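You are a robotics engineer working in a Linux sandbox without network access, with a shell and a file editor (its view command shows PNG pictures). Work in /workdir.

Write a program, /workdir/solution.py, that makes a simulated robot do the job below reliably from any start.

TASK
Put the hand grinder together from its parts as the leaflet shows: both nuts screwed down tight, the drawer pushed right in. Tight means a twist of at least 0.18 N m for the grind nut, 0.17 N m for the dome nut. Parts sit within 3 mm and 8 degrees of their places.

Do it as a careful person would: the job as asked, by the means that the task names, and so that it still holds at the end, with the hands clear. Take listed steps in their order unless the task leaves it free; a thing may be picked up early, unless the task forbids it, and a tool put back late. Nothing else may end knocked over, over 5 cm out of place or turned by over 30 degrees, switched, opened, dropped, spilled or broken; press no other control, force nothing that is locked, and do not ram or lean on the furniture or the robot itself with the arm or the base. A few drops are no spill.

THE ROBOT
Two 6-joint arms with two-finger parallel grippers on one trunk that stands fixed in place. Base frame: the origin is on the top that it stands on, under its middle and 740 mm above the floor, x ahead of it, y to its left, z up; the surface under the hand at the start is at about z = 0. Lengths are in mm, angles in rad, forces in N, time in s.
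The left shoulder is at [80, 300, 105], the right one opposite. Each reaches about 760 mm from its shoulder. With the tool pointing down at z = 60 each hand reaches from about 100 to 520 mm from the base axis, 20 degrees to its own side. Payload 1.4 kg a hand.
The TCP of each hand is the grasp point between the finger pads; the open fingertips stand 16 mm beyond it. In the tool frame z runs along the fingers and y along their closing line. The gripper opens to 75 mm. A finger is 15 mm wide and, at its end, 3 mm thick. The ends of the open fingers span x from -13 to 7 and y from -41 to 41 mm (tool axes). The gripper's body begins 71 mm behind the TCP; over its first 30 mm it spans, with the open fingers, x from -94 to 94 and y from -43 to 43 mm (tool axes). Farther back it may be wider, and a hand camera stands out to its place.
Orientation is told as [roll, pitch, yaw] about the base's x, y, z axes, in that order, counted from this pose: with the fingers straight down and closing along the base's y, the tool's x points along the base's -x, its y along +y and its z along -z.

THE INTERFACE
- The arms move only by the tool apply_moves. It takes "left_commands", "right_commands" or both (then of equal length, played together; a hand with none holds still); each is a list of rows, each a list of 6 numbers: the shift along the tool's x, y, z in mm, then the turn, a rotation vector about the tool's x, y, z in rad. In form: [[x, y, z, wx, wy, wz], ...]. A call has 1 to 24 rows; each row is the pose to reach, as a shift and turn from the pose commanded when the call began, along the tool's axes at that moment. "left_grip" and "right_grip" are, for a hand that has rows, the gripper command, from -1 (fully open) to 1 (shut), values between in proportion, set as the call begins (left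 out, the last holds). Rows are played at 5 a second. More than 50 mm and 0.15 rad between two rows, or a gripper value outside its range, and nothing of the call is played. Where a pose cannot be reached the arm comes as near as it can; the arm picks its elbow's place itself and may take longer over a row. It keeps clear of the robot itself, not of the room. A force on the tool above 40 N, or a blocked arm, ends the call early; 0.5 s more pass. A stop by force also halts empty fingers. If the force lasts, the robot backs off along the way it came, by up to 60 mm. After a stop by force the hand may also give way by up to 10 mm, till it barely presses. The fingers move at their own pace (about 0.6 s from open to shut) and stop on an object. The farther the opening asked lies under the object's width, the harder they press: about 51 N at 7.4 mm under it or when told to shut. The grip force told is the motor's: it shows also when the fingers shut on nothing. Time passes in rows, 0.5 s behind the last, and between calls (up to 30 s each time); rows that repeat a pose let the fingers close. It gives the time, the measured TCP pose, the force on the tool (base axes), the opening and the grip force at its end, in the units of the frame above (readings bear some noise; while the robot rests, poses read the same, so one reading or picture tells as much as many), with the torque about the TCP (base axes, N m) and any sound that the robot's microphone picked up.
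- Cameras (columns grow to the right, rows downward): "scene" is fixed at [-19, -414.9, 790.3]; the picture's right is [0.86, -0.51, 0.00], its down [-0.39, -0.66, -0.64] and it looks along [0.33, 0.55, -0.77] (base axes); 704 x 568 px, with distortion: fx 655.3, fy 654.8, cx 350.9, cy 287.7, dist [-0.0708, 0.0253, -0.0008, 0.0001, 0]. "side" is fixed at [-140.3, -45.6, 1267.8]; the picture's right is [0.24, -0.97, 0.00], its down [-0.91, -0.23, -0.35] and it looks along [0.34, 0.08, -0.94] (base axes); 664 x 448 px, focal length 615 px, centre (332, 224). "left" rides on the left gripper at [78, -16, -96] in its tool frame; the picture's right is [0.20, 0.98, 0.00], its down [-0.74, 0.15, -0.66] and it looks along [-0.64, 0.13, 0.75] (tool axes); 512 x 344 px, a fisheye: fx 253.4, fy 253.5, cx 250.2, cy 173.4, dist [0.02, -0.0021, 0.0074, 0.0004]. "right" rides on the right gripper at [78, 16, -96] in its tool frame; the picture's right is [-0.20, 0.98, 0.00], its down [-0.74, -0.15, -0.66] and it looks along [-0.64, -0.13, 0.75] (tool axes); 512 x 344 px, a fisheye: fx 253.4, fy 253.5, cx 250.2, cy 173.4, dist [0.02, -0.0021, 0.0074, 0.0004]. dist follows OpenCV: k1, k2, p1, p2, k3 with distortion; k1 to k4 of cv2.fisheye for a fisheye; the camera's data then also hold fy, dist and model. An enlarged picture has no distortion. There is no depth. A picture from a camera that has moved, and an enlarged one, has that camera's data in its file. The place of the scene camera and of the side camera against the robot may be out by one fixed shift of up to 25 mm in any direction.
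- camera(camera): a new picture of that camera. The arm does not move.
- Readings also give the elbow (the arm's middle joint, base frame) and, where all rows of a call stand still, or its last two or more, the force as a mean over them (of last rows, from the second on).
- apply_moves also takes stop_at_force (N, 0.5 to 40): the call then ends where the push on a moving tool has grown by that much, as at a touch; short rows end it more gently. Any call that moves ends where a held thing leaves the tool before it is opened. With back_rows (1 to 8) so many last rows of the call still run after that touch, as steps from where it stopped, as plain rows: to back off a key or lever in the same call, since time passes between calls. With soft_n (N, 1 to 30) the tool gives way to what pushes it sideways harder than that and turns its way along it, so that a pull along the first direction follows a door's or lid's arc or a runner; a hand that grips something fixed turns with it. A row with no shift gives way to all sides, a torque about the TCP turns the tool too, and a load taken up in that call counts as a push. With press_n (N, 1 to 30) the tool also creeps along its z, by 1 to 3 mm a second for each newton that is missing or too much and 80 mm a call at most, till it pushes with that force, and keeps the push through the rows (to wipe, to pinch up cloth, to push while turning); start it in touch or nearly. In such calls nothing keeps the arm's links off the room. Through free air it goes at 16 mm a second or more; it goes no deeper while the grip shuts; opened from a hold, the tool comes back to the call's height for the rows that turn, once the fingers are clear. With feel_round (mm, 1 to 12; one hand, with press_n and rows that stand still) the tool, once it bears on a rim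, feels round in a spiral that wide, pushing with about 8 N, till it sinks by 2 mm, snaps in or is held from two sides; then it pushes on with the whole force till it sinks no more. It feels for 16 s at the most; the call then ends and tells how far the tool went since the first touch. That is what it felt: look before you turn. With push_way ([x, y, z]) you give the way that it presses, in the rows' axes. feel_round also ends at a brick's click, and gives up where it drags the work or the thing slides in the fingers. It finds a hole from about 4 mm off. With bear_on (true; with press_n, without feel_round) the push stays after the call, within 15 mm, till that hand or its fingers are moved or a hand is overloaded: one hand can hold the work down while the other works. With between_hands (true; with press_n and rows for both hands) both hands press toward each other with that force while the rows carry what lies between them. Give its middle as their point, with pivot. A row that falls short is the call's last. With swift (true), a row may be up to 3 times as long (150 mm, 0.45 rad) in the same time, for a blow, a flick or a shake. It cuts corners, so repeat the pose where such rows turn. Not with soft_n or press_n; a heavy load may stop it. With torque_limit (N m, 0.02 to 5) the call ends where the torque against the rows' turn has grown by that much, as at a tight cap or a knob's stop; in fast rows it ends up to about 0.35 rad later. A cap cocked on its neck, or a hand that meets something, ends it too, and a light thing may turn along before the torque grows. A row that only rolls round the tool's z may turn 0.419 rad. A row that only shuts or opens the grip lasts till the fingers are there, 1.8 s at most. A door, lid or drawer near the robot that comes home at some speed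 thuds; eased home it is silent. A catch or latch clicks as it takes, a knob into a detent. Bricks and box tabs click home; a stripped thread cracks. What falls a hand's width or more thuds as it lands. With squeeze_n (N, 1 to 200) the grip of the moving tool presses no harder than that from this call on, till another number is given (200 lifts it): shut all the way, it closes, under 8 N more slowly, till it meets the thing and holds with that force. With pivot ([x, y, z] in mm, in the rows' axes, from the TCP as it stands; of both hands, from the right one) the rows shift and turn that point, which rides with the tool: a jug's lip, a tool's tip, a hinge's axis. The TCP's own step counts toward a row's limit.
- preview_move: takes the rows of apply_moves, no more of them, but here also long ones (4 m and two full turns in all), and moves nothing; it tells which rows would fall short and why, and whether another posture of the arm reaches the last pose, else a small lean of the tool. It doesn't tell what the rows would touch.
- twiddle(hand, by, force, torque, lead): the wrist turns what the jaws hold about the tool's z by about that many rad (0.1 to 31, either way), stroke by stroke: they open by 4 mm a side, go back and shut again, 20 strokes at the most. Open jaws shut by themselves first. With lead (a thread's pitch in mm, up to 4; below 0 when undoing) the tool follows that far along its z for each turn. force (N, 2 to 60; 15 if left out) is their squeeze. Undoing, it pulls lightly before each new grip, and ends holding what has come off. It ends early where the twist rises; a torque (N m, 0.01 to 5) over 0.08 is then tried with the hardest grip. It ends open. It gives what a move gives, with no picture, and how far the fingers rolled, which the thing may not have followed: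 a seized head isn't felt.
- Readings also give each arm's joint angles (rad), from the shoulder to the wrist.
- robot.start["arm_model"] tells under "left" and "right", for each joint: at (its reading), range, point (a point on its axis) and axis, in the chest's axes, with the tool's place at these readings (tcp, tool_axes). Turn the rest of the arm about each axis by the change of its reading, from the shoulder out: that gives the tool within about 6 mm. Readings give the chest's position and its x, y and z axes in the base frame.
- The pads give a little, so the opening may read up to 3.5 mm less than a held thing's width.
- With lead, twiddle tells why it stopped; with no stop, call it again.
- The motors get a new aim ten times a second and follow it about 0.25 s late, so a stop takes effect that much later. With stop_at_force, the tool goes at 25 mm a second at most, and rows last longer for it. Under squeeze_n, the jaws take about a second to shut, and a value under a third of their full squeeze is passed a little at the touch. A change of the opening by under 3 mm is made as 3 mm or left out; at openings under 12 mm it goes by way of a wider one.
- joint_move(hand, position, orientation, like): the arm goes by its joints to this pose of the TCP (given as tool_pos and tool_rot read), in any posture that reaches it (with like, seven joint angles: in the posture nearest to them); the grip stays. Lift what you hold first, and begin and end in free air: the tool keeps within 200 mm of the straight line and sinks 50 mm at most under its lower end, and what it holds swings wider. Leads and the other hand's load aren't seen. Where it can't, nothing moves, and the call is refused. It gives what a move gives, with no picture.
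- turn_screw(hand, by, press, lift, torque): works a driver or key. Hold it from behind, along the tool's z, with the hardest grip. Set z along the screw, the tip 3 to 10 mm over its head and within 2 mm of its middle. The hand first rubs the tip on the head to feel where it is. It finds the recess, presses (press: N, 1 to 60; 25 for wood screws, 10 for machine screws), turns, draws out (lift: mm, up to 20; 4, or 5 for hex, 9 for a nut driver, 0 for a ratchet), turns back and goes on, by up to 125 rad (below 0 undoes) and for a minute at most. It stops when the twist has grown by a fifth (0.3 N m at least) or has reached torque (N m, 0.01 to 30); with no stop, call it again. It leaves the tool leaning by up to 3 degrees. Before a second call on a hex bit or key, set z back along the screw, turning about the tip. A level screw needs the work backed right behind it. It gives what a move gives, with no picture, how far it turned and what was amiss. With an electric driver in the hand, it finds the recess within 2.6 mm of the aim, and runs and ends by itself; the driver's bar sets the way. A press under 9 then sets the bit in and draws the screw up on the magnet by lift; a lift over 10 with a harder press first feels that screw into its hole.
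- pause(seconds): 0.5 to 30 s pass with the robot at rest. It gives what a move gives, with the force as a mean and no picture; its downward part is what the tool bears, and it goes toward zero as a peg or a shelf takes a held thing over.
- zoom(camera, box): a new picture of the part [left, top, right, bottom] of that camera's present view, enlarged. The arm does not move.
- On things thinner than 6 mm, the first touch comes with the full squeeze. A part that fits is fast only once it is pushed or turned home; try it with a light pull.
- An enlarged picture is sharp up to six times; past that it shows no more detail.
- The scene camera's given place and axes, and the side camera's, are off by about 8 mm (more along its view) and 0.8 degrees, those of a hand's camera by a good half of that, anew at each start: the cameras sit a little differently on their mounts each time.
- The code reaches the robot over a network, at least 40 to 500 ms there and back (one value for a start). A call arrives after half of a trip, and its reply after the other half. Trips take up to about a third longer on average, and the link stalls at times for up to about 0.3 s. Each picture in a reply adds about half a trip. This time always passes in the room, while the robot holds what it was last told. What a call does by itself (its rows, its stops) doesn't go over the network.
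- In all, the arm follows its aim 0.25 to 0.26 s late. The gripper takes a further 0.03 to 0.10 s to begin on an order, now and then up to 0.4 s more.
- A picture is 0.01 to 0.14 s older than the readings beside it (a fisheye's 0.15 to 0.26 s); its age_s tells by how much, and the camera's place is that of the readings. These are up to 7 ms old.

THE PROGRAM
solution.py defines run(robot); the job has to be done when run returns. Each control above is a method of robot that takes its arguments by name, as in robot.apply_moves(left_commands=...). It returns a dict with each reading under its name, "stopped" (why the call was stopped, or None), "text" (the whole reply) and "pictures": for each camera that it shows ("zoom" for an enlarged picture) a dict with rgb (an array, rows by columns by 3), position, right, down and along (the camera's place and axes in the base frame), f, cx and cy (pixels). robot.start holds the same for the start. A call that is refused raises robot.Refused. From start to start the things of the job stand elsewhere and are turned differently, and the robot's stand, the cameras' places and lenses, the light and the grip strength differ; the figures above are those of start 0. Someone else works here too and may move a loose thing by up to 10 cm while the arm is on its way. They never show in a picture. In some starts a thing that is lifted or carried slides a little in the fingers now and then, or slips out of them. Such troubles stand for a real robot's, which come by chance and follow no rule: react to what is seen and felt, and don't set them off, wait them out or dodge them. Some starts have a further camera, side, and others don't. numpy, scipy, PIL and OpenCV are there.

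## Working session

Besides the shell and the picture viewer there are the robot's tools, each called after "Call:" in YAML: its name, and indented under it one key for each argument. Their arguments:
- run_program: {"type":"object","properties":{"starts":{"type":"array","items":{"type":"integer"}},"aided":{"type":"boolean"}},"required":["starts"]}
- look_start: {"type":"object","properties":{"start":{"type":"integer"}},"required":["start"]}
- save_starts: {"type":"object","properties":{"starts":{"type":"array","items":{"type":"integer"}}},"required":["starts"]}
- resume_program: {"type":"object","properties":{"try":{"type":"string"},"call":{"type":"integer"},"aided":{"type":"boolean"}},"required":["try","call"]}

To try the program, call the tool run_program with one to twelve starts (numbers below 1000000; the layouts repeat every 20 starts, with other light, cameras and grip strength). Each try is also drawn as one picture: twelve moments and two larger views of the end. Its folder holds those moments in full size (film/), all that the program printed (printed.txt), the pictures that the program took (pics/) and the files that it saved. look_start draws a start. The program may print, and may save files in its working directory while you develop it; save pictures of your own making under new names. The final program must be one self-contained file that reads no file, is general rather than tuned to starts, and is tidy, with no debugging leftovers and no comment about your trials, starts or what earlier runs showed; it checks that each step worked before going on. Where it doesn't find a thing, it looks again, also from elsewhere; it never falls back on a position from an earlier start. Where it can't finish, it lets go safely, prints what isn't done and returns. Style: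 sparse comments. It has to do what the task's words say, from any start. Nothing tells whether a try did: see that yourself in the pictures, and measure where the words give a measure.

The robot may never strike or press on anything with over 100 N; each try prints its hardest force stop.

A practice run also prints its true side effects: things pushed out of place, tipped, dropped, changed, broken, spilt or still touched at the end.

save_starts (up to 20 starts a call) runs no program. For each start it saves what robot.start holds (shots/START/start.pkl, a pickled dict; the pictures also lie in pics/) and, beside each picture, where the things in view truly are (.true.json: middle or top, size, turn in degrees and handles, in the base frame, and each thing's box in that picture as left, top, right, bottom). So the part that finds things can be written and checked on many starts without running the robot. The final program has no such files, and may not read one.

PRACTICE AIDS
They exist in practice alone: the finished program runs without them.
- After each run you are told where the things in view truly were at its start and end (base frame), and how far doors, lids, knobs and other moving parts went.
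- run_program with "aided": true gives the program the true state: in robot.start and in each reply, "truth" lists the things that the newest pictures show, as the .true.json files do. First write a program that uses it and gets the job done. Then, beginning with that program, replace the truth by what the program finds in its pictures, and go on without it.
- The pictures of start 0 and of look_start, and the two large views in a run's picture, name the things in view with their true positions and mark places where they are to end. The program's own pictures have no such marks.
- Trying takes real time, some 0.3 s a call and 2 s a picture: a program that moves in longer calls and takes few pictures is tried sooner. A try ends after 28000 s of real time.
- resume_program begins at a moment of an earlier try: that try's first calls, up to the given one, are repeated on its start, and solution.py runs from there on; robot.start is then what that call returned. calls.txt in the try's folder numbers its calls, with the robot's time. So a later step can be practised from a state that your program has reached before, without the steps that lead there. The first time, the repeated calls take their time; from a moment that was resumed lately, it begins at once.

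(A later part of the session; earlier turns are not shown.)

```bash
cd /workdir && cat src/vision.py src/world.py
```

```text
from shapes import *

# ---------------------------------------------------------------- matching shapes to pictures

FAINT = .03


def camera_pose(picture):
    u, _, vt = np.linalg.svd(np.array([picture["right"], picture["down"], picture["along"]], float).T)
    T = shift(picture["position"])
    T[:3, :3] = u @ vt
    return T


def to_pixels(picture, c):
    """Points in a camera's axes to pixels of its picture."""
    k = picture.get("dist")
    if picture.get("model") == "fisheye":
        t = np.arctan2(norm(c[..., :2]), c[..., 2])
        xy = unit(c[..., :2]) * (t * (1 + k[0] * t**2 + k[1] * t**4 + k[2] * t**6 + k[3] * t**8))[..., None]
    else:
        xy = c[..., :2] / np.maximum(c[..., 2:], 1e-3)
        if k is not None:
            x, y = np.clip(xy[..., 0], -1.2, 1.2), np.clip(xy[..., 1], -1.2, 1.2)
            r2 = x * x + y * y
            g = 1 + k[0] * r2 + k[1] * r2**2 + k[4] * r2**3
            xy = np.stack([x * g + 2 * k[2] * x * y + k[3] * (r2 + 2 * x * x), y * g + k[2] * (r2 + 2 * y * y) + 2 * k[3] * x * y], -1)
    return xy * [picture["f"], picture.get("fy", picture["f"])] + [picture["cx"], picture["cy"]]


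def resample(picture, rays):
    """The picture's colours along a grid of rays, and where it has them."""
    uv = (to_pixels(picture, rays) - .5).astype(np.float32)
    rgb = picture["rgb"]
    valid = (uv > 2).all(-1) & (uv < np.array(rgb.shape[1::-1]) - 3).all(-1) & (rays[..., 2] > 0)
    coarse = np.median(norm(np.diff(uv, axis=1))[valid[:, 1:]]) if valid[:, 1:].any() else 1
    if coarse > 1.2:
        rgb = cv2.GaussianBlur(rgb, (0, 0), .45 * coarse)
    return cv2.remap(rgb, uv[..., 0], uv[..., 1], cv2.INTER_CUBIC, borderMode=cv2.BORDER_REPLICATE), valid


def tones(rgb):
    """Log colours with their hue brought out."""
    tone = np.log(rgb.astype(np.float32) + 20)
    return tone + 1.5 * (tone - tone.mean(2, keepdims=True))


class View:
    """A pinhole cut-out of a picture that shows `reach` mm round a target."""

    def __init__(self, picture, camera, target, reach, size, screen=None):
        self.eye, self.size, self.screen = camera[:3, 3], size, screen
        z = unit(target - self.eye)
        x = unit(np.cross(z, camera[:3, 1]))
        self.pose = shift(self.eye)
        self.pose[:3, :3] = np.c_[x, np.cross(z, x), z]
        self.back, self.mid = inv(self.pose), (size - 1) / 2
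        self.f = size / 2 * max(norm(target - self.eye) / reach, .8)
        self.scale = self.f / norm(target - self.eye)
        g = (np.arange(size) - self.mid) / self.f
        rays = np.dstack([*np.meshgrid(g, g), np.ones((size, size))]) @ self.pose[:3, :3].T @ camera[:3, :3]
        self.rgb, self.valid = resample(picture, rays)
        self.tone = tones(self.rgb)
        self.slopes, self.edge_maps = {}, []

    def project(self, points):
        c = apply(self.back, points)
        return c[..., :2] / np.maximum(c[..., 2:], 1) * self.f + self.mid

    def gradient(self, blur):
        if blur not in self.slopes:
            smooth = cv2.GaussianBlur(self.tone, (0, 0), blur)
            self.slopes[blur] = [cv2.Sobel(smooth, -1, *d, scale=blur / 8) for d in ((1, 0), (0, 1))]
        return self.slopes[blur]

    def shows(self, uv):
        i = np.round(uv).astype(int)
        inside = ((i >= 0) & (i < self.size)).all(-1)
        i = np.clip(i, 0, self.size - 1)
        return inside & self.valid[i[..., 1], i[..., 0]]

    def samples(self, shape, T, most=600):
        """Points on the shape's visible edges, with their pixels, normals and weights."""
        eye = apply(inv(T), self.eye)
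        front = ((eye - shape.start)[:, None] * shape.faces).sum(2) > 0
        rim = front[:, 0] != front[:, 1]
        i = np.flatnonzero(rim | (shape.sharp & front[:, 0]))
        a, b = (self.project(apply(T, p)) for p in (shape.start[i], shape.start[i] + shape.span[i]))
        length = norm(b - a) * (self.shows(a) | self.shows(b))
        total = np.r_[0, np.cumsum(length)]
        spacing = max(3, total[-1] / most)
        along = np.arange(spacing / 2, total[-1], spacing)
        k = np.searchsorted(total, along) - 1
        points = shape.start[i[k]] + shape.span[i[k]] * ((along - total[k]) / length[k])[:, None]
        normal = unit((b - a)[k])[:, ::-1] * [1, -1]
        placed = apply(T, points)
        uv = self.project(placed)
        keep = np.flatnonzero(self.shows(uv) & ~screened(shape.pieces, points, eye))
        if self.screen:
            aside = normal[keep] @ self.pose[:3, :2].T * norm(placed[keep] - self.eye)[:, None] * 2.5 / self.f
            keep = keep[~self.screen(np.vstack([placed[keep] + aside, placed[keep] - aside]), self.eye).reshape(2, -1).any(0)]
        return points[keep], uv[keep], normal[keep], np.where(rim[i[k[keep]]], 1, .5) * spacing / 3

    def edge_peaks(self, uv, normal, span, blur):
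        """Offsets and strengths of the picture's edges along each normal."""
        d = np.arange(-span, span + 1)
        tangent = normal[:, ::-1] * [1, -1]
        at = uv[:, None] + normal[:, None] * d[:, None]
        rows = [(at + tangent[:, None] * k).astype(np.float32) for k in (-2, 0, 2)]
        gx, gy = (np.mean([cv2.remap(g, m[..., 0], m[..., 1], cv2.INTER_LINEAR) for m in rows], 0) for g in self.gradient(blur))
        across, along = (norm(gx * v[:, 0, None, None] + gy * v[:, 1, None, None]) for v in (normal, tangent))
        a, b, c = across[:, :-2], across[:, 1:-1], across[:, 2:]
        peak = (b > a) & (b >= c) & self.shows(at[:, 1:-1])
        offset = d[1:-1] + np.where(peak, (a - c) / (2 * (a - 2 * b + c) - 1e-9), 0)
        e = np.maximum(b - 1.5 * along[:, 1:-1], 0) ** 2
        return offset, peak * e / (e + FAINT**2)

    def match(self, shape, T, span):
        """Shift a shape across the view, by span mm at most, to where most of its edges are."""
        if not self.edge_maps:
            gx, gy = self.gradient(1.3)
            for a in np.arange(8) * np.pi / 8:
                c, s = np.float32(np.cos(a)), np.float32(np.sin(a))
                e = np.maximum(norm(gx * c + gy * s) - 1.2 * norm(gy * c - gx * s), 0) ** 2
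                e = (e / (e + FAINT**2) * self.valid).astype(np.float32)
                self.edge_maps.append(np.pad(e - .6 * cv2.blur(e, (15, 15)), self.size))
        span = min(int(span * self.scale) + 1, self.size // 2)
        _, uv, normal, weight = self.samples(shape, T, 250)
        bins = np.round(heading(normal) * 8 / np.pi).astype(int) % 8
        score = np.zeros((2 * span + 1,) * 2, np.float32)
        for b, (u, v), w in zip(bins, np.round(uv).astype(int) + self.size - span, weight):
            cv2.scaleAdd(self.edge_maps[b][v:v + 2 * span + 1, u:u + 2 * span + 1], float(w), score, score)
        _, best, _, at = cv2.minMaxLoc(score)
        turn = np.cross(Z, np.r_[(np.array(at) - span) / self.f, 0]) * (best > 0)
        return best / (weight.sum() + 10), nudge(T, self.eye, np.r_[0, 0, 0, self.pose[:3, :3] @ turn])

    def fit(self, shape, T, prior, doubt, spreads=(4, 2, 1.2)):
        """Slide a shape from T onto the edges, held to the prior pose with covariance doubt.

        Gives the share of its edges that were found, the pose, and the information on that pose."""
        stiffness = np.linalg.inv(doubt)
        for spread in spreads:
            points, uv, normal, weight = self.samples(shape, T)
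            if weight.sum() < 8:
                return 0., T, np.zeros((6, 6))
            offset, strength = self.edge_peaks(uv, normal, int(2.5 * spread) + 2, 1.6 if spread > 3 else 1.1)
            for sigma in np.geomspace(spread, max(spread / 2, .7), 6):
                centre, p = apply(T, shape.middle), apply(T, points)
                c = apply(self.back, p)
                gap = offset - ((self.project(p) - uv) * normal).sum(1)[:, None]
                share = strength * np.exp(-gap**2 / (2 * sigma**2))
                move = np.c_[normal, -(normal * c[:, :2]).sum(1) / c[:, 2]] * (self.f / c[:, 2:]) @ self.pose[:3, :3].T
                J = np.c_[move, np.cross(p - centre, move)]
                w = .3 * weight / (share.sum(1) + .15) / sigma**2
                information = J.T @ (J * (w * share.sum(1))[:, None])
                pull = J.T @ (w * (share * gap).sum(1)) - stiffness @ step_between(prior, T, shape.middle)
                T = nudge(T, centre, 1.2 * np.linalg.solve(information + stiffness, pull))
        return weight @ (strength * np.exp(-gap**2 / 2)).max(1) / (weight.sum() + 5), T, information
from vision import *

# ---------------------------------------------------------------- what is known

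DEG = np.pi / 180
FOUND = .42
LEVEL = np.array([1, 1, 0, 0, 0, 1])


class Trouble(Exception):
    """A step could not be done."""


def spreads(mm, degrees):
    return np.r_[np.broadcast_to(mm, 3), np.broadcast_to(degrees, 3) * DEG]


def twist(step, centre=np.zeros(3)):
    return nudge(SAME, centre, step)


class World:
    """The places of things and the errors of arms and cameras, kept in one Kalman filter."""

    WANDER = spreads(1, .25)
    surprise = 0.

    def __init__(self, robot):
        self.robot, self.lenses = robot, robot.start["pictures"]
        self.state, self.doubt, self.slots = np.zeros(0), np.zeros((0, 0)), {}
        self.shapes = {name: Shape(pieces) for name, pieces in PIECES.items()}
        self.anchors, self.holders, self.joints, self.widths, self.mounts = {}, {}, {}, {}, {}
        for name, picture in self.lenses.items():
            self.mounts[name] = camera_pose(picture)
        for hand in SIDES:
            self.mounts[hand] = inv(read_tool(robot.start, hand)) @ self.mounts[hand]
        self.reset_errors()
        self.note(robot.start)

    def reset_errors(self):
        for name in self.lenses:
            self.reset((name, "camera"), spreads(3, .5) if name in SIDES else spreads(18, .7))
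        for hand in SIDES:
            self.reset((hand, "joints"), np.array([1, 1, 1.2, 2.8, 1.6, 1.6]) * DEG)
            self.reset((hand, "base"), spreads([9, 6, 6], [.5, 1, .1]))
            self.reset((hand, "tool"), spreads(2, .3))
            self.reset((hand, "wander"), self.WANDER)

    def reset(self, key, spread):
        if key not in self.slots:
            self.slots[key] = np.arange(6) + len(self.state)
            self.state, self.doubt = np.pad(self.state, (0, 6)), np.pad(self.doubt, (0, 6))
        i = self.slots[key]
        self.state[i] = self.doubt[i] = self.doubt[:, i] = 0
        self.doubt[i, i] = spread**2

    def loosen(self, key, spread):
        self.doubt[self.slots[key], self.slots[key]] += spread**2

    def value(self, key):
        return self.state[self.slots[key]]

    def put(self, name, T, spread, holder=None):
        self.anchors[name], self.holders[name] = inv(self.carrier(holder)) @ T, holder
        self.reset(name, spread)

    def forget(self, name):
        self.anchors.pop(name, None)

    def note(self, reply):
        self.reply = reply
        for hand in SIDES:
            self.widths[hand] = reply[hand + "_width"]
            self.note_tool(hand, read_tool(reply, hand))

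    def note_tool(self, hand, reading):
        """A hand's unexplained error is forgotten as it moves."""
        q = solve_joints(hand, reading)
        if np.isnan(q).any():
            raise Trouble(f"the {hand} arm is stretched out")
        kept = np.exp(-max(norm(q - self.joints.get(hand, q)) - .004, 0) / .6)
        i = self.slots[hand, "wander"]
        self.state[i] *= kept
        self.doubt[i] *= kept
        self.doubt[:, i] *= kept
        self.loosen((hand, "wander"), self.WANDER * np.sqrt(1 - kept**2))
        self.joints[hand] = q

    def arm_errors(self, hand):
        return twist(self.value((hand, "base")), arm_base(hand)), twist(self.value((hand, "tool")) + self.value((hand, "wander")))

    def frames(self, hand, q):
        base, tool = self.arm_errors(hand)
        frames = [base @ frame for frame in link_frames(hand, q + self.value((hand, "joints")))]
        return frames[:-1] + [frames[-1] @ tool]

    def joints_for(self, hand, T):
        base, tool = self.arm_errors(hand)
        return solve_joints(hand, inv(base) @ T @ inv(tool)) - self.value((hand, "joints"))

    def tool(self, hand):
        return self.frames(hand, self.joints[hand])[-1]

    def camera(self, name):
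        T = self.mounts[name] @ twist(self.value((name, "camera")))
        return self.tool(name) @ T if name in SIDES else T

    def carrier(self, holder):
        return self.tool(holder) if holder in SIDES else self.pose(holder) if holder else SAME

    def pose(self, name):
        T = self.carrier(self.holders[name]) @ self.anchors[name]
        return nudge(T, apply(T, self.shapes[name].middle), self.value(name))

    def middle(self, name):
        return apply(self.pose(name), self.shapes[name].middle)

    def pieces(self, name, T):
        return [piece.moved(T) for piece in self.shapes[name].pieces]

    def solids(self, without=()):
        """All that stands about, by name, as pieces in the base frame."""
        found = {hand: arm_pieces(hand, self.frames(hand, self.joints[hand]), self.widths[hand]) for hand in SIDES}
        found.update({name: self.pieces(name, self.pose(name)) for name in self.anchors}, trunk=[TRUNK])
        return {name: pieces for name, pieces in found.items() if name not in without}

    def screen(self, camera, without=()):
        """A test of which points the camera cannot see."""
        solids = self.solids({"board", *without})
        if camera in solids:
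            solids[camera].pop()
        pieces = sum(solids.values(), [])
        return lambda points, eye: screened(pieces, points, eye)

    def picture(self, camera, target=None, reach=None):
        """A new picture, enlarged on a target if one is given; None if that is out of view."""
        if target is None:
            picture = self.robot.camera(camera=camera)["pictures"][camera]
        else:
            lens, c = self.lenses[camera], apply(inv(self.camera(camera)), target)
            size, uv = np.array(lens["rgb"].shape[1::-1]), to_pixels(lens, c)
            half = max(lens["f"] * np.arctan(1.15 * reach / norm(c)), size[1] / 10)
            box = np.clip([uv - half, uv + half], 0, size).astype(int)
            if c[2] < 0 or (box[1] - box[0]).min() < half:
                return None
            picture = self.robot.zoom(camera=camera, box=box.ravel().tolist())["pictures"]["zoom"]
        if camera in SIDES:
            self.note_tool(camera, camera_pose(picture) @ inv(self.mounts[camera]))
        return picture

    def sensitivity(self, viewer, name):
        """How a thing seems to move, from a camera or another thing, with each entry of the state."""
        frame = self.camera if viewer in self.mounts else self.pose
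        T, middle, placed = self.pose(name), self.shapes[name].middle, frame(viewer)
        J = np.zeros((6, len(self.state)))
        for key, slot in self.slots.items():
            if key in (name, viewer, self.holders[name]) or key[0] in (viewer, self.holders[name]):
                for i in slot:
                    self.state[i] += 1e-4
                    J[:, i] = step_between(T, placed @ inv(frame(viewer)) @ self.pose(name), middle) / 1e-4
                    self.state[i] -= 1e-4
        return J

    def leeway(self, viewer, name):
        J = self.sensitivity(viewer, name)
        return J @ self.doubt @ J.T

    def uncertainty(self, name, viewer):
        return np.sqrt(np.linalg.eigvalsh(self.leeway(viewer, name)[:3, :3])[-1])

    def absorb(self, J, news, noise):
        gain = self.doubt @ J.T @ np.linalg.inv(J @ self.doubt @ J.T + noise)
        self.state += gain @ news
        self.doubt -= gain @ J @ self.doubt
        self.doubt = (self.doubt + self.doubt.T) / 2

    def update(self, camera, name, T, information):
        """Take in that a camera saw a thing at T. A surprising sight of a loose thing means that it has moved."""
        J, shape = self.sensitivity(camera, name), self.shapes[name]
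        sight = self.middle(name) - self.camera(camera)[:3, 3]
        noise = np.diag(spreads(.1 + norm(sight) / 2000, .1 + 12 / shape.radius) ** 2)
        noise[:3, :3] += np.outer(sight, sight) * (.004 + .2 / shape.radius) ** 2
        noise += np.linalg.inv(information + np.diag(spreads(100, 300) ** -2))
        news = step_between(self.pose(name), T, shape.middle)
        self.surprise = news @ np.linalg.solve(J @ self.doubt @ J.T + noise, news)
        if self.surprise > 30 and name in PARTS:
            self.loosen(name, np.abs(news) * (LEVEL if name == "body" else 1))
        if news @ np.linalg.solve(J @ self.doubt @ J.T + noise, news) > 30:
            noise += np.diag(news**2)
        self.absorb(J, news, noise)

    def beyond_board(self, points):
        return (np.abs(apply(inv(self.pose("board")), points)[..., :2]) - BOARD[:2]).max(-1)

    def drop(self, name, T, margin=-2):
        """How far a thing at T is above the board or the table."""
        points = apply(T, self.shapes[name].start)
        return (points[:, 2] - BOARD[2] * (self.beyond_board(points) < margin)).min()

    def laid(self, name, T):
        return shift(-Z * self.drop(name, T)) @ T

    def rest(self, name):
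        """Take in that a thing lies on something, and lies flat, as far as it seems to."""
        T, slot = self.pose(name), self.slots[name]
        turn = np.cross(T[:3, 2], Z * np.sign(T[2, 2]))
        flat = norm(turn) < min(7 * DEG, 3.5 / self.shapes[name].radius + 2 * DEG)
        level = nudge(T, self.middle(name), np.r_[0, 0, 0, turn * flat])
        near, far = sorted((self.drop(name, level, margin) for margin in (-8, 5)), key=abs)
        slack = 3 * np.sqrt(self.doubt[slot[2], slot[2]]) + 1
        rows = np.flatnonzero([0, 0, abs(near) < slack and (abs(far - near) < 1 or abs(far) > slack), flat, flat])
        noise = np.diag(spreads(.4 if flat else 1.5, .2)[rows] ** 2)
        self.absorb(np.eye(len(self.state))[slot[rows]], np.r_[0, 0, -near, turn][rows], noise)

    def measure(self, camera, picture, name, focus=None, reach=None, least=FOUND):
        """Fit a thing near where it is expected and take the result in. Gives the fit's score."""
        if picture is None:
            return 0.
        shape, prior, leeway = self.shapes[name], self.pose(name), self.leeway(camera, name)
        placed, screen = self.camera(camera), self.screen(camera, [name])
        span = 3 * np.sqrt(np.linalg.eigvalsh(leeway[:3, :3])[-1]) + 2
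        doubt = 3 * leeway + np.diag(spreads(1, 1) ** 2)
        focus, reach = apply(prior, shape.middle) if focus is None else focus, reach or shape.radius
        view = View(picture, placed, focus, reach + span, 160, screen)
        vague = min(reach, shape.radius) * np.sqrt(np.trace(leeway[3:, 3:])) * view.scale > 1.5
        steps = [np.zeros(6), *np.random.default_rng(0).multivariate_normal(np.zeros(6), 2 * leeway, 30 * vague)]
        guesses = sorted((view.match(shape, nudge(prior, self.middle(name), step), span) for step in steps), key=first)
        T = max((view.fit(shape, T, prior, doubt, (3, 1.5)) for _, T in guesses[-4:]), key=first)[1]
        size = int(np.clip(2.2 * reach * picture["f"] / norm(focus - placed[:3, 3]), 120, 240 + 2 * reach))
        view = View(picture, placed, apply(T @ inv(prior), focus), 1.1 * reach + 1, min(size, 440), screen)
        score, T, information = view.fit(shape, T, prior, doubt)
        trace(camera, name, view, shape, T, score)
        if score >= least:
            self.update(camera, name, T, information)
        return score

    def look(self, camera, name, least=FOUND):
        """Measure a thing in a picture of its own."""
        picture = self.picture(camera, self.middle(name), self.shapes[name].radius + 3 * self.uncertainty(name, camera) + 3)
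        return self.measure(camera, picture, name, least=least)

    def measure_fingers(self, camera, picture, hand):
        """Tie a camera to the fingers that its picture shows."""
        self.shapes[hand] = shape = Shape(finger_pieces(self.widths[hand], FINGER[1:]))
        shape.span[shape.start[:, 2] < -46] = 0
        self.put(hand, self.tool(hand), spreads(.1, .05), hand)
        score = self.measure(camera, picture, hand)
        self.forget(hand)
        return score
```

```bash
cd /workdir && cat src/arms.py src/survey.py
```

```text
from world import *

# ---------------------------------------------------------------- moving an arm

LOOKOUTS = np.array([(.45, -.6, 1.7, 1.35, .85, -1.8), (-.63, -.27, 1.66, 1.45, -.2, 1.75),
                     (-.39, -.95, 2.06, 1.43, -.58, 1.64), (-.12, -.56, 1.62, 1.43, .72, -1.84)])
TIPS = 10


class Arm:
    def __init__(self, world, hand):
        self.world, self.hand = world, hand
        self.lookouts = LOOKOUTS * [SIDES[hand], 1, 1, 1, SIDES[hand], SIDES[hand]]
        self.take_command()

    @property
    def pose(self):
        return self.world.tool(self.hand)

    @property
    def width(self):
        return self.world.widths[self.hand]

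    @property
    def load(self):
        return next((name for name in self.world.anchors if self.world.holders[name] == self.hand), None)

    def take_command(self):
        """Rows count from the commanded pose, so make that pose known."""
        self.command = read_tool(self.world.reply, self.hand)
        angles = Rotation.from_matrix((self.command @ DOWN)[:3, :3]).as_euler("xyz")
        with contextlib.suppress(self.world.robot.Refused):
            self.world.note(self.world.robot.joint_move(hand=self.hand, position=self.command[:3, 3].tolist(), orientation=angles.tolist()))

    def aim(self):
        return self.world.frames(self.hand, solve_joints(self.hand, self.command))[-1]

    def play(self, joints, opening=None, **options):
        """Run through postures, one a row. False if that was cut short."""
        if np.isnan(joints).any():
            raise Trouble(f"the {self.hand} arm cannot reach")
        poses = link_frames(self.hand, np.clip(joints, LOWEST + .005, HIGHEST - .005))[-1]
        if opening is not None:
            options[self.hand + "_grip"] = float(np.clip(1 - opening / 37.5, -1, 1))
        for i in range(0, len(poses), 24):
            options[self.hand + "_commands"] = [step_between(SAME, inv(self.command) @ T).tolist() for T in poses[i:i + 24]]
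            reply = self.world.robot.apply_moves(**options)
            self.world.note(reply)
            self.command = poses[i:i + 24][-1]
            if reply["stopped"]:
                say("stopped:", reply["stopped"])
            if "commanded pose is now the measured" in reply["text"]:
                self.command = read_tool(reply, self.hand)
                return False
            if reply["stopped"] or "out of reach" in reply["text"]:
                self.take_command()
                return False
        return True

    def follow(self, joints, pace=40, hold=0, wait=0, swing=.125, **options):
        """Run along a finely sampled path, by pace mm and swing rad a row at most, with still rows before and after."""
        joints = np.vstack([solve_joints(self.hand, self.command), joints])
        T = link_frames(self.hand, joints)[-1]
        turn = np.arccos(np.clip(((T[1:, :3, :3] * T[:-1, :3, :3]).sum((1, 2)) - 1) / 2, -1, 1))
        rows = np.r_[0, np.cumsum(np.maximum(norm(np.diff(T[:, :3, 3], axis=0)) / pace, turn / swing) + 1e-9)]
        if np.isnan(rows).any():
            raise Trouble(f"the {self.hand} arm cannot reach")
        marks = np.r_[[0] * wait, np.linspace(0, rows[-1], int(rows[-1]) + 2)[1:], [rows[-1]] * hold]
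        return self.play(np.array([np.interp(marks, rows, column) for column in joints.T]).T, **options)

    def glide(self, T, pace=15, **options):
        """Go straight to a pose."""
        start = self.aim()
        step = step_between(start, T)
        line = np.array([nudge(start, start[:3, 3], step * t) for t in np.linspace(0, 1, 9)[1:]])
        return self.follow(self.world.joints_for(self.hand, line), pace, **options)

    def move(self, by, **options):
        return self.glide(shift(by) @ self.aim(), **options)

    def grip(self, opening, rows=4, **options):
        return self.follow(solve_joints(self.hand, self.command), hold=rows, opening=opening, **options)

    def settle(self, T, within=(.8, .8, 1), tries=5):
        """Work the tool onto a pose against the joints' friction."""
        for _ in range(tries):
            miss, aim = step_between(self.pose, T), self.aim()
            if (np.abs(miss[:3]) < within).all() and norm(miss[3:]) < DEG:
                return True
            lead = step_between(T, aim) + .7 * miss
            self.glide(nudge(T, T[:3, 3], np.clip(lead, -spreads(9, 3), spreads(9, 3))), pace=3, hold=1)
        return False

    def gaps(self, q, width, solids=None, touch=(), laden=False):
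        """The free space round the arm in each posture. The fingertips may come close to what is in `touch`."""
        world, balls = self.world, hand_balls(self.hand, width)
        balls[:, 3] += .05 * np.clip(8 - balls[:, 2], 0, 100)
        frames = world.frames(self.hand, q)
        foot, shoulder, elbow, wrist = (frame[:, :3, 3] for frame in frames[:4])
        points = apply(frames[-1], balls[:-2, :3])
        own = np.min([rod_distance(points, *rod) for rod in ((foot, shoulder), (shoulder, elbow), (elbow, wrist))], 0)
        gaps = (own - balls[:-2, 3] - 42).min(1)
        if laden and self.load:
            outline = apply(inv(self.pose) @ world.pose(self.load), world.shapes[self.load].start)
            outline = outline[np.unique(np.floor(outline / 12), axis=0, return_index=True)[1]]
            balls = np.vstack([balls, np.c_[outline, np.full(len(outline), 2)]])
        forearm = elbow[:, None] + (wrist - elbow)[:, None] * np.linspace(0, 1, 5)[:, None]
        points, radii = np.hstack([apply(frames[-1], balls[:, :3]), forearm]), np.r_[balls[:, 3], [55] * 5]
        near = np.where(np.arange(len(radii)) < TIPS, 8, 1)
        gaps = np.minimum(gaps, ((points[..., 2] - radii) * (near if touch else 1)).min(1))
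        for name, pieces in (solids or world.solids([self.load])).items():
            for piece in pieces * (name != self.hand):
                close = hull_distance(frames[-1][:, :3, 3], *piece.hull) < (600 if name in (*SIDES, "trunk") else 230)
                free = (hull_distance(points[close], *piece.hull) - radii) * (near if name in touch else 1)
                gaps[close] = np.minimum(gaps[close], free.min(1, initial=999))
        return gaps

    def route(self, goal, width):
        """A clear path in joint space, as short as random detours find it."""
        start = solve_joints(self.hand, self.command)
        ends = self.gaps(np.array([start, goal]), width, laden=True)
        rng = np.random.default_rng(0)
        detours = [[], [self.lookouts[0]]]
        for _ in range(150):
            rise = rng.normal(0, [.2, .3, .25, .25, .2, .3]) * rng.uniform(.2, 1.3) - [0, .15, 0, 0, 0, 0]
            detours += [[start + (goal - start) * rng.uniform() + rise], [start + rise, goal + rise]]
        paths = [np.array([start, *np.clip(np.reshape(vias, (-1, 6)), LOWEST + .04, HIGHEST - .04), goal]) for vias in detours]
        legs = [norm(np.diff(path, axis=0) * [350, 400, 400, 220, 170, 100]) for path in paths]
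        for i in np.argsort([leg.sum() + 20 * len(leg) for leg in legs]):
            done = np.r_[0, np.cumsum(legs[i])]
            marks = np.linspace(0, done[-1], int(done[-1] / 12) + 2)
            q = np.array([np.interp(marks, done, column) for column in paths[i].T]).T
            need = np.minimum(np.minimum(ends[0] - 2 + .08 * marks, ends[1] - 2 + .08 * marks[::-1]), 22)
            if not np.isnan(solve_joints(self.hand, link_frames(self.hand, q)[-1])).any():
                if all((self.gaps(q[k], width, laden=True) > need[k]).all() for k in (slice(2, None, 5), slice(None))):
                    return q
        raise Trouble(f"no clear way for the {self.hand} arm")

    def travel(self, goal, opening=None):
        """Go to a pose or a posture round whatever is in the way."""
        q = goal if goal.ndim == 1 else self.world.joints_for(self.hand, goal)
        if joint_room(q) < 0:
            raise Trouble(f"the {self.hand} arm cannot reach")
        if norm(q - self.world.joints[self.hand]) > .03 or opening is not None:
            path = self.route(q, max(self.width, opening or 0))
            if not self.follow(path, 30 if self.load else 42, hold=1, opening=opening):
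                raise Trouble(f"the {self.hand} arm was stopped on its way")

    def park(self, lookout=0):
        self.travel(self.lookouts[lookout], None if self.load or self.width > 72 else 75)

    def withdraw(self):
        """Go a short way straight to where there is most room."""
        ways = np.array([80 * spin(Z, a)[:3, 0] + Z * rise for a in np.arange(12) * np.pi / 6 for rise in (10, 40)])
        line = shift(ways[:, None] * np.linspace(.2, 1, 5)[:, None]) @ self.aim()
        q = self.world.joints_for(self.hand, line.reshape(-1, 4, 4))
        gaps = np.where(joint_room(q) > 0, self.gaps(np.nan_to_num(q), self.width), -999).reshape(-1, 5)
        if gaps[:, 0].max() < 60:
            self.move(ways[gaps.sum(1).argmax()])

    def rise(self):
        """Go straight up till there is room."""
        q = self.world.joints_for(self.hand, shift(Z * np.arange(0, 140, 10)[:, None]) @ self.aim())
        q = q[np.cumprod(joint_room(q) > .02) > 0]
        if len(q):
            self.move(Z * 10 * np.minimum(self.gaps(q, self.width, laden=True), 20).argmax())
from arms import *

# ---------------------------------------------------------------- finding things

LARGE = ("body", "hopper", "drawer", "crank")
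# the small parts' colours beside the board's: log of red to green, and of blue to green
TINTS = {"ring burr": (-.11, .19), "cone burr": (-.11, .16), "grind nut": (-.14, .24), "dome nut": (.06, -.36), "lock ring": (.72, .14)}
TWO_FACED = ("ring burr", "grind nut", "lock ring")
MIDDLE = np.array([330., 50, 10])
SURE = .58


def circle(count):
    return np.arange(count) * 2 * np.pi / count


def attitudes(name):
    """The ways in which a thing may lie."""
    if name in TINTS:
        tilts = {0: 1, 22: 6, 45: 10, 68: 12, 90: 12, 112: 12, 145: 8, 180: 1}
        return [spin(Z, a) @ spin(Y, tilt * DEG) for tilt, count in tilts.items() for a in circle(count) if tilt <= 90 or name not in TWO_FACED]
    if name == "crank":
        return [spin(Z, a) @ spin(X, roll * DEG) for roll in (0, 76, -76) for a in circle(30)]
    return list(spin(Z, circle(36)[:18 if name == "hopper" else 36]))


def turned_over(shape, T):
    return T @ shift(shape.middle) @ spin(X, np.pi) @ shift(-shape.middle)


def chroma(pixels):
    r, g, b = np.log(np.mean(pixels, 0) + 8)
    return np.array([r - g, b - g])


def dotted(view, T):
    """Whether the grind nut's ring of dots shows on the top of a part at T."""
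    uv = view.project(apply(T, spin(Z, circle(96))[:, :3, 0] * 12.2 + 10 * Z)).astype(np.float32)
    waves = np.abs(np.fft.rfft(cv2.remap(view.tone.mean(2), uv[None], None, cv2.INTER_LINEAR)[0])) / 48
    return waves[12] > .03 + 1.5 * np.median(waves[8:17])


class Survey:
    def __init__(self, world, arms):
        self.world, self.arms = world, arms
        self.overviews, self.white = {}, {}

    def overview(self, camera):
        """A whole picture, with the camera's error taken out by means of what is known already."""
        world = self.world
        self.overviews[camera] = picture = world.picture(camera)
        if camera in SIDES and world.widths[camera] > 72:
            world.measure_fingers(camera, picture, camera)
        if "board" not in world.anchors:
            self.find_board(camera)
        if "board" in world.anchors and world.measure(camera, picture, "board") > FOUND:
            grid = np.array([(x, y, 1) for x in np.linspace(-.9, .9, 15) for y in np.linspace(-.9, .9, 9)]) * BOARD
            points, placed = apply(world.pose("board"), grid), world.camera(camera)
            rgb, valid = resample(picture, apply(inv(placed), points).reshape(15, 9, 3))
            clear = valid.ravel() & ~world.screen(camera)(points, placed[:3, 3])
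            self.white[camera] = chroma([np.median(rgb.reshape(-1, 3)[clear], 0)])
        else:
            del self.overviews[camera]

    def view(self, camera, spot, reach, size, picture=None):
        return View(picture or self.overviews[camera], self.world.camera(camera), spot, reach, size, self.world.screen(camera))

    def find_board(self, camera):
        shape, view = self.world.shapes["board"], self.view(camera, MIDDLE, 480, 200)
        places = itertools.product((-60, 0, 60), (-120, -40, 40, 120), circle(90)[:45])
        guesses = [view.match(shape, shift(MIDDLE + [x, y, -10]) @ spin(Z, yaw), 70) for x, y, yaw in places]
        fits = [view.fit(shape, T, T, np.diag(spreads(30, 4) ** 2)) for _, T in sorted(guesses, key=first)[-8:]]
        score, T, _ = max(fits, key=first)
        if score > .55:
            away = heading(T[:3, 0]) + np.pi * (T[:2, 1] @ T[:2, 3] < 0)
            self.world.put("board", shift(T[:3, 3] * [1, 1, 0]) @ spin(Z, away), spreads([40, 40, .1], [.01, .01, 4]))

    def find_leaflet(self):
        """It stands somewhere along the board's far side."""
        world, shape, board = self.world, self.world.shapes["leaflet"], self.world.pose("board")
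        world.forget("leaflet")
        views = [self.view(camera, apply(board, (0, 240, 100)), 450, 220) for camera in self.overviews]
        best = board @ shift(Y * 185)
        for across, out, turn in ((range(-200, 201, 16), range(-36, 37, 12), range(-9, 10, 3)), (range(-12, 13, 4), range(-8, 9, 4), range(-2, 3))):
            poses = (best @ shift((x, y, 0)) @ spin(Z, yaw * DEG) for x, y, yaw in itertools.product(across, out, turn))
            best = max(poses, key=lambda T: sum(view.match(shape, T, 0)[0] for view in views))
        world.put("leaflet", best, spreads(1, 1), "board")

    def spots(self):
        """Places round the board where a picture shows something compact that is not known yet, the clearest first."""
        world, found = self.world, []
        grid = np.dstack([*np.meshgrid(np.arange(-480, 480, 2.), np.arange(-380, 300, 2.)), np.full((340, 480), 18)])
        points = apply(world.pose("board"), grid)
        along, behind, _ = np.moveaxis(apply(inv(world.pose("leaflet")), points), -1, 0)
        table = (points[..., 0] > 0) & ((np.abs(along) > 210) | (behind < 15))
        for camera, picture in self.overviews.items():
            placed = world.camera(camera)
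            rgb, valid = resample(picture, apply(inv(placed), points))
            eye = placed[:3, 3]
            ground = eye + (points[2::4, 2::4].reshape(-1, 3) - eye) * (eye[2] - 1) / (eye[2] - 18)
            hidden = cv2.resize(world.screen(camera)(ground, eye).reshape(85, 120).astype(np.float32), (480, 340))
            clear = cv2.erode((valid & (hidden < .3)).astype(np.uint8), np.ones((3, 3)))
            gx, gy = np.gradient(cv2.GaussianBlur(tones(rgb), (0, 0), 1), axis=(0, 1))
            a, b, c = (cv2.GaussianBlur((u * v).sum(2) * clear, (0, 0), 4) for u, v in ((gx, gx), (gx, gy), (gy, gy)))
            busy = np.sqrt(np.maximum(a + c - np.hypot(a - c, 2 * b), 0))
            peaks = (busy == cv2.dilate(busy, np.ones((17, 17)))) & (busy > .07) & table
            for spot, strength, colour in zip(points[peaks], busy[peaks], cv2.blur(rgb, (9, 9))[peaks]):
                if chroma([colour])[0] - self.white[camera][0] > -.35:
                    found.append((strength * (1 if camera in SIDES else .4), camera, spot))
        return [(camera, spot) for _, camera, spot in sorted(found, key=first, reverse=True)]

    def guesses(self, name, view, spot, span):
        shape = self.world.shapes[name]
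        poses = (self.world.laid(name, shift(spot - apply(R, shape.middle)) @ R) for R in attitudes(name))
        return sorted((view.match(shape, T, span) for T in poses), key=first, reverse=True)

    def recognise(self, name, camera, picture, spot, span=15):
        """How well, and in which pose, a thing fits a close picture."""
        shape, fits = self.world.shapes[name], []
        view = self.view(camera, spot, shape.radius + span + 3, 170, picture)
        doubt = np.diag(spreads([8, 8, 4], [10, 10, .1] if name in TINTS else [.5, .5, 6] if name == "body" else [5, 5, 6]) ** 2)
        for _, T in self.guesses(name, view, spot, span)[:8]:
            T = view.fit(shape, T, self.world.laid(name, T), doubt, (2.5, 1.2))[1]
            close = self.view(camera, apply(T, shape.middle), 1.2 * shape.radius, int(90 + 2.5 * shape.radius), picture)
            score, T, _ = close.fit(shape, T, self.world.laid(name, T), doubt, (2.5, 1.2))
            outline = close.samples(shape, T)[1]
            close.screen, close.valid = None, np.ones_like(close.valid)
            score *= min(1, 1.6 * len(outline) / len(close.samples(shape, T)[1]))
            if name in TINTS and len(outline):
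                inside = cv2.fillConvexPoly(np.zeros(close.valid.shape, np.uint8), cv2.convexHull(outline.astype(np.int32)), 1)
                score -= max(norm(chroma(close.rgb[inside > 0]) - self.white[camera] - TINTS[name]) - .2, 0)
            if name == "grind nut":
                T = T if T[:3, 2] @ (close.eye - T[:3, 3]) > 0 else turned_over(shape, T)
                score, T = (score + .15, T) if dotted(close, T) else (score - .05, turned_over(shape, T))
            propped = .5 < T[2, 2] < .985 and abs(self.world.beyond_board(apply(T, shape.middle))) > shape.radius + 5
            fits.append((score + .03 * (T[2, 2] > .985) - .1 * propped + .1 * (name == "ring burr"), name, T, camera, picture))
        return max(fits, key=first)

    def accept(self, score, name, T, camera, picture):
        if name == "body":
            T = shift([*T[:2, 3], BOARD[2]]) @ spin(Z, heading(T[:3, 0]))
        self.world.put(name, T, spreads([8, 8, .2], [.1, .1, 3]) if name == "body" else spreads([8, 8, 5], 6))
        self.world.rest(name)
        self.world.measure(camera, picture, name)
        for other in self.overviews.keys() - {camera} if name == "body" else ():
            self.world.look(other, name)
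        self.world.rest(name)
        say("found", name, camera, score, self.world.middle(name), slant(self.world.pose(name)[:3, 2]) / DEG)

    def find_large(self, name, least):
        world, shape, rough, tried = self.world, self.world.shapes[name], [], []
        for camera, spot in self.spots()[:50]:
            spot = spot + Z * (shape.middle[2] - 8)
            view = self.view(camera, spot, 1.6 * shape.radius, int(70 + shape.radius))
            score, T = self.guesses(name, view, spot, .6 * shape.radius)[0]
            sight = apply(T, shape.middle) - view.eye
            rough.append((score, camera, view.eye + sight * (spot - view.eye)[2] / sight[2]))
        best = (0,)
        for _, camera, spot in sorted(rough, key=first, reverse=True):
            if len(tried) < 5 and best[0] < .7 and not any(camera == c and norm(spot - p) < 12 for c, p in tried):
                tried.append((camera, spot))
                picture = world.picture(camera, spot, shape.radius + 15) or self.overviews[camera]
                best = max(best, self.recognise(name, camera, picture, spot), key=first)
        if best[0] > least:
            self.accept(*best)

    def find_small(self, least):
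        world, tried, unsure = self.world, [], []
        for camera, spot in self.spots():
            missing = [name for name in TINTS if name not in world.anchors]
            taken = [world.middle(name) for name in TINTS if name not in missing] + [p for c, p in tried if c == camera]
            if missing and len(tried) < 10 + 3 * len(missing) and all(norm(spot - p) > 22 for p in taken):
                tried.append((camera, spot))
                picture = world.picture(camera, spot, 36) or self.overviews[camera]
                best = max((self.recognise(name, camera, picture, spot) for name in missing), key=first)
                if best[0] > SURE:
                    self.accept(*best)
                else:
                    say("unsure", best[:2], camera, spot)
                    unsure.append(best)
        for score, name, T, *sight in sorted(unsure, key=first, reverse=True):
            apart = all(norm(T[:3, 3] - world.middle(other)) > 22 for other in TINTS if other in world.anchors)
            if score > least and name not in world.anchors and apart:
                self.accept(score, name, T, *sight)

    def park(self, lookout):
        for arm in self.arms:
            with contextlib.suppress(Trouble):
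                arm.park(lookout)

    def search(self, *names):
        """Look, from several places if need be, till these things are known."""
        world = self.world
        for lookout, least in enumerate(np.linspace(.55, .47, len(LOOKOUTS))):
            if all(name in world.anchors for name in names):
                break
            self.park(lookout)
            self.overviews = {}
            for camera in sorted(world.lenses):
                self.overview(camera)
            for name in LARGE:
                if name not in world.anchors:
                    self.find_large(name, least)
            self.find_small(least)
        return all(name in world.anchors for name in names)

    def orient(self, cameras):
        """Find the board and the leaflet afresh."""
        self.world.reset_errors()
        self.world.forget("leaflet")
        self.world.forget("board")
        self.overviews = {}
        for camera in cameras:
            self.overview(camera)
        if self.overviews:
            self.find_leaflet()
        return bool(self.overviews)

    def begin(self):
        """Raise the arms, first the one that is farther from the leaflet, and find everything."""
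        fixed, raised = sorted(self.world.lenses.keys() - SIDES.keys()), []
        far_side = self.world.pose("board")[:3, 1] if self.orient(fixed) else X
        for arm in sorted(self.arms, key=lambda arm: arm.pose[:3, 3] @ far_side):
            arm.withdraw()
            arm.park()
            raised.append(arm.hand)
            if not self.orient(raised):
                self.orient(fixed)
        for lookout in range(1, len(LOOKOUTS)):
            if not self.overviews:
                self.park(lookout)
                self.orient(raised + fixed)
        if not self.overviews:
            raise Trouble("the parts board was not found")
        self.search(*PARTS)

    def inspect(self, name, camera):
        """Look closely at a loose thing. False if it is not there any more."""
        world, shape = self.world, self.world.shapes[name]
        picture = world.picture(camera, world.middle(name), shape.radius + 20) or world.picture(camera)
        score, _, T, *_ = sight = self.recognise(name, camera, picture, world.middle(name), 20)
        turn = np.cross(world.pose(name)[:3, 2], T[:3, 2])
        if name not in TINTS:
            turn[2] = wrap(heading(T[:3, 0]) - heading(world.pose(name)[:3, 0]), np.pi * (1 if name == "hopper" else 2))
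        world.loosen(name, spreads(2, 3))
        kept = world.measure(camera, picture, name, least=max(score - .2, FOUND))
        say("inspect", name, score, kept, turn / DEG, world.surprise)
        if score > .5 and (kept < max(score - .2, FOUND) or norm(turn) > .25):
            self.accept(*sight)
        elif kept > FOUND:
            world.rest(name)
        return score > .5 or kept > FOUND

    def find_body_again(self):
        """Search for the body, with all that is on it."""
        world, bare = self.world, self.world.shapes["body"]
        self.park(0)
        on = {name: inv(world.pose("body")) @ world.pose(name) for name in world.anchors if world.holders[name] == "body"}
        world.shapes["body"] = Shape(sum((world.pieces(*item) for item in on.items()), BODY))
        world.shapes["body"].middle = bare.middle
        for name in ("body", *on):
            world.forget(name)
        found = self.search("body")
        world.shapes["body"] = bare
        if not found:
            raise Trouble("the body was not found")
        for name, T in on.items():
            world.put(name, world.pose("body") @ T, spreads(1, 2), "body")
```

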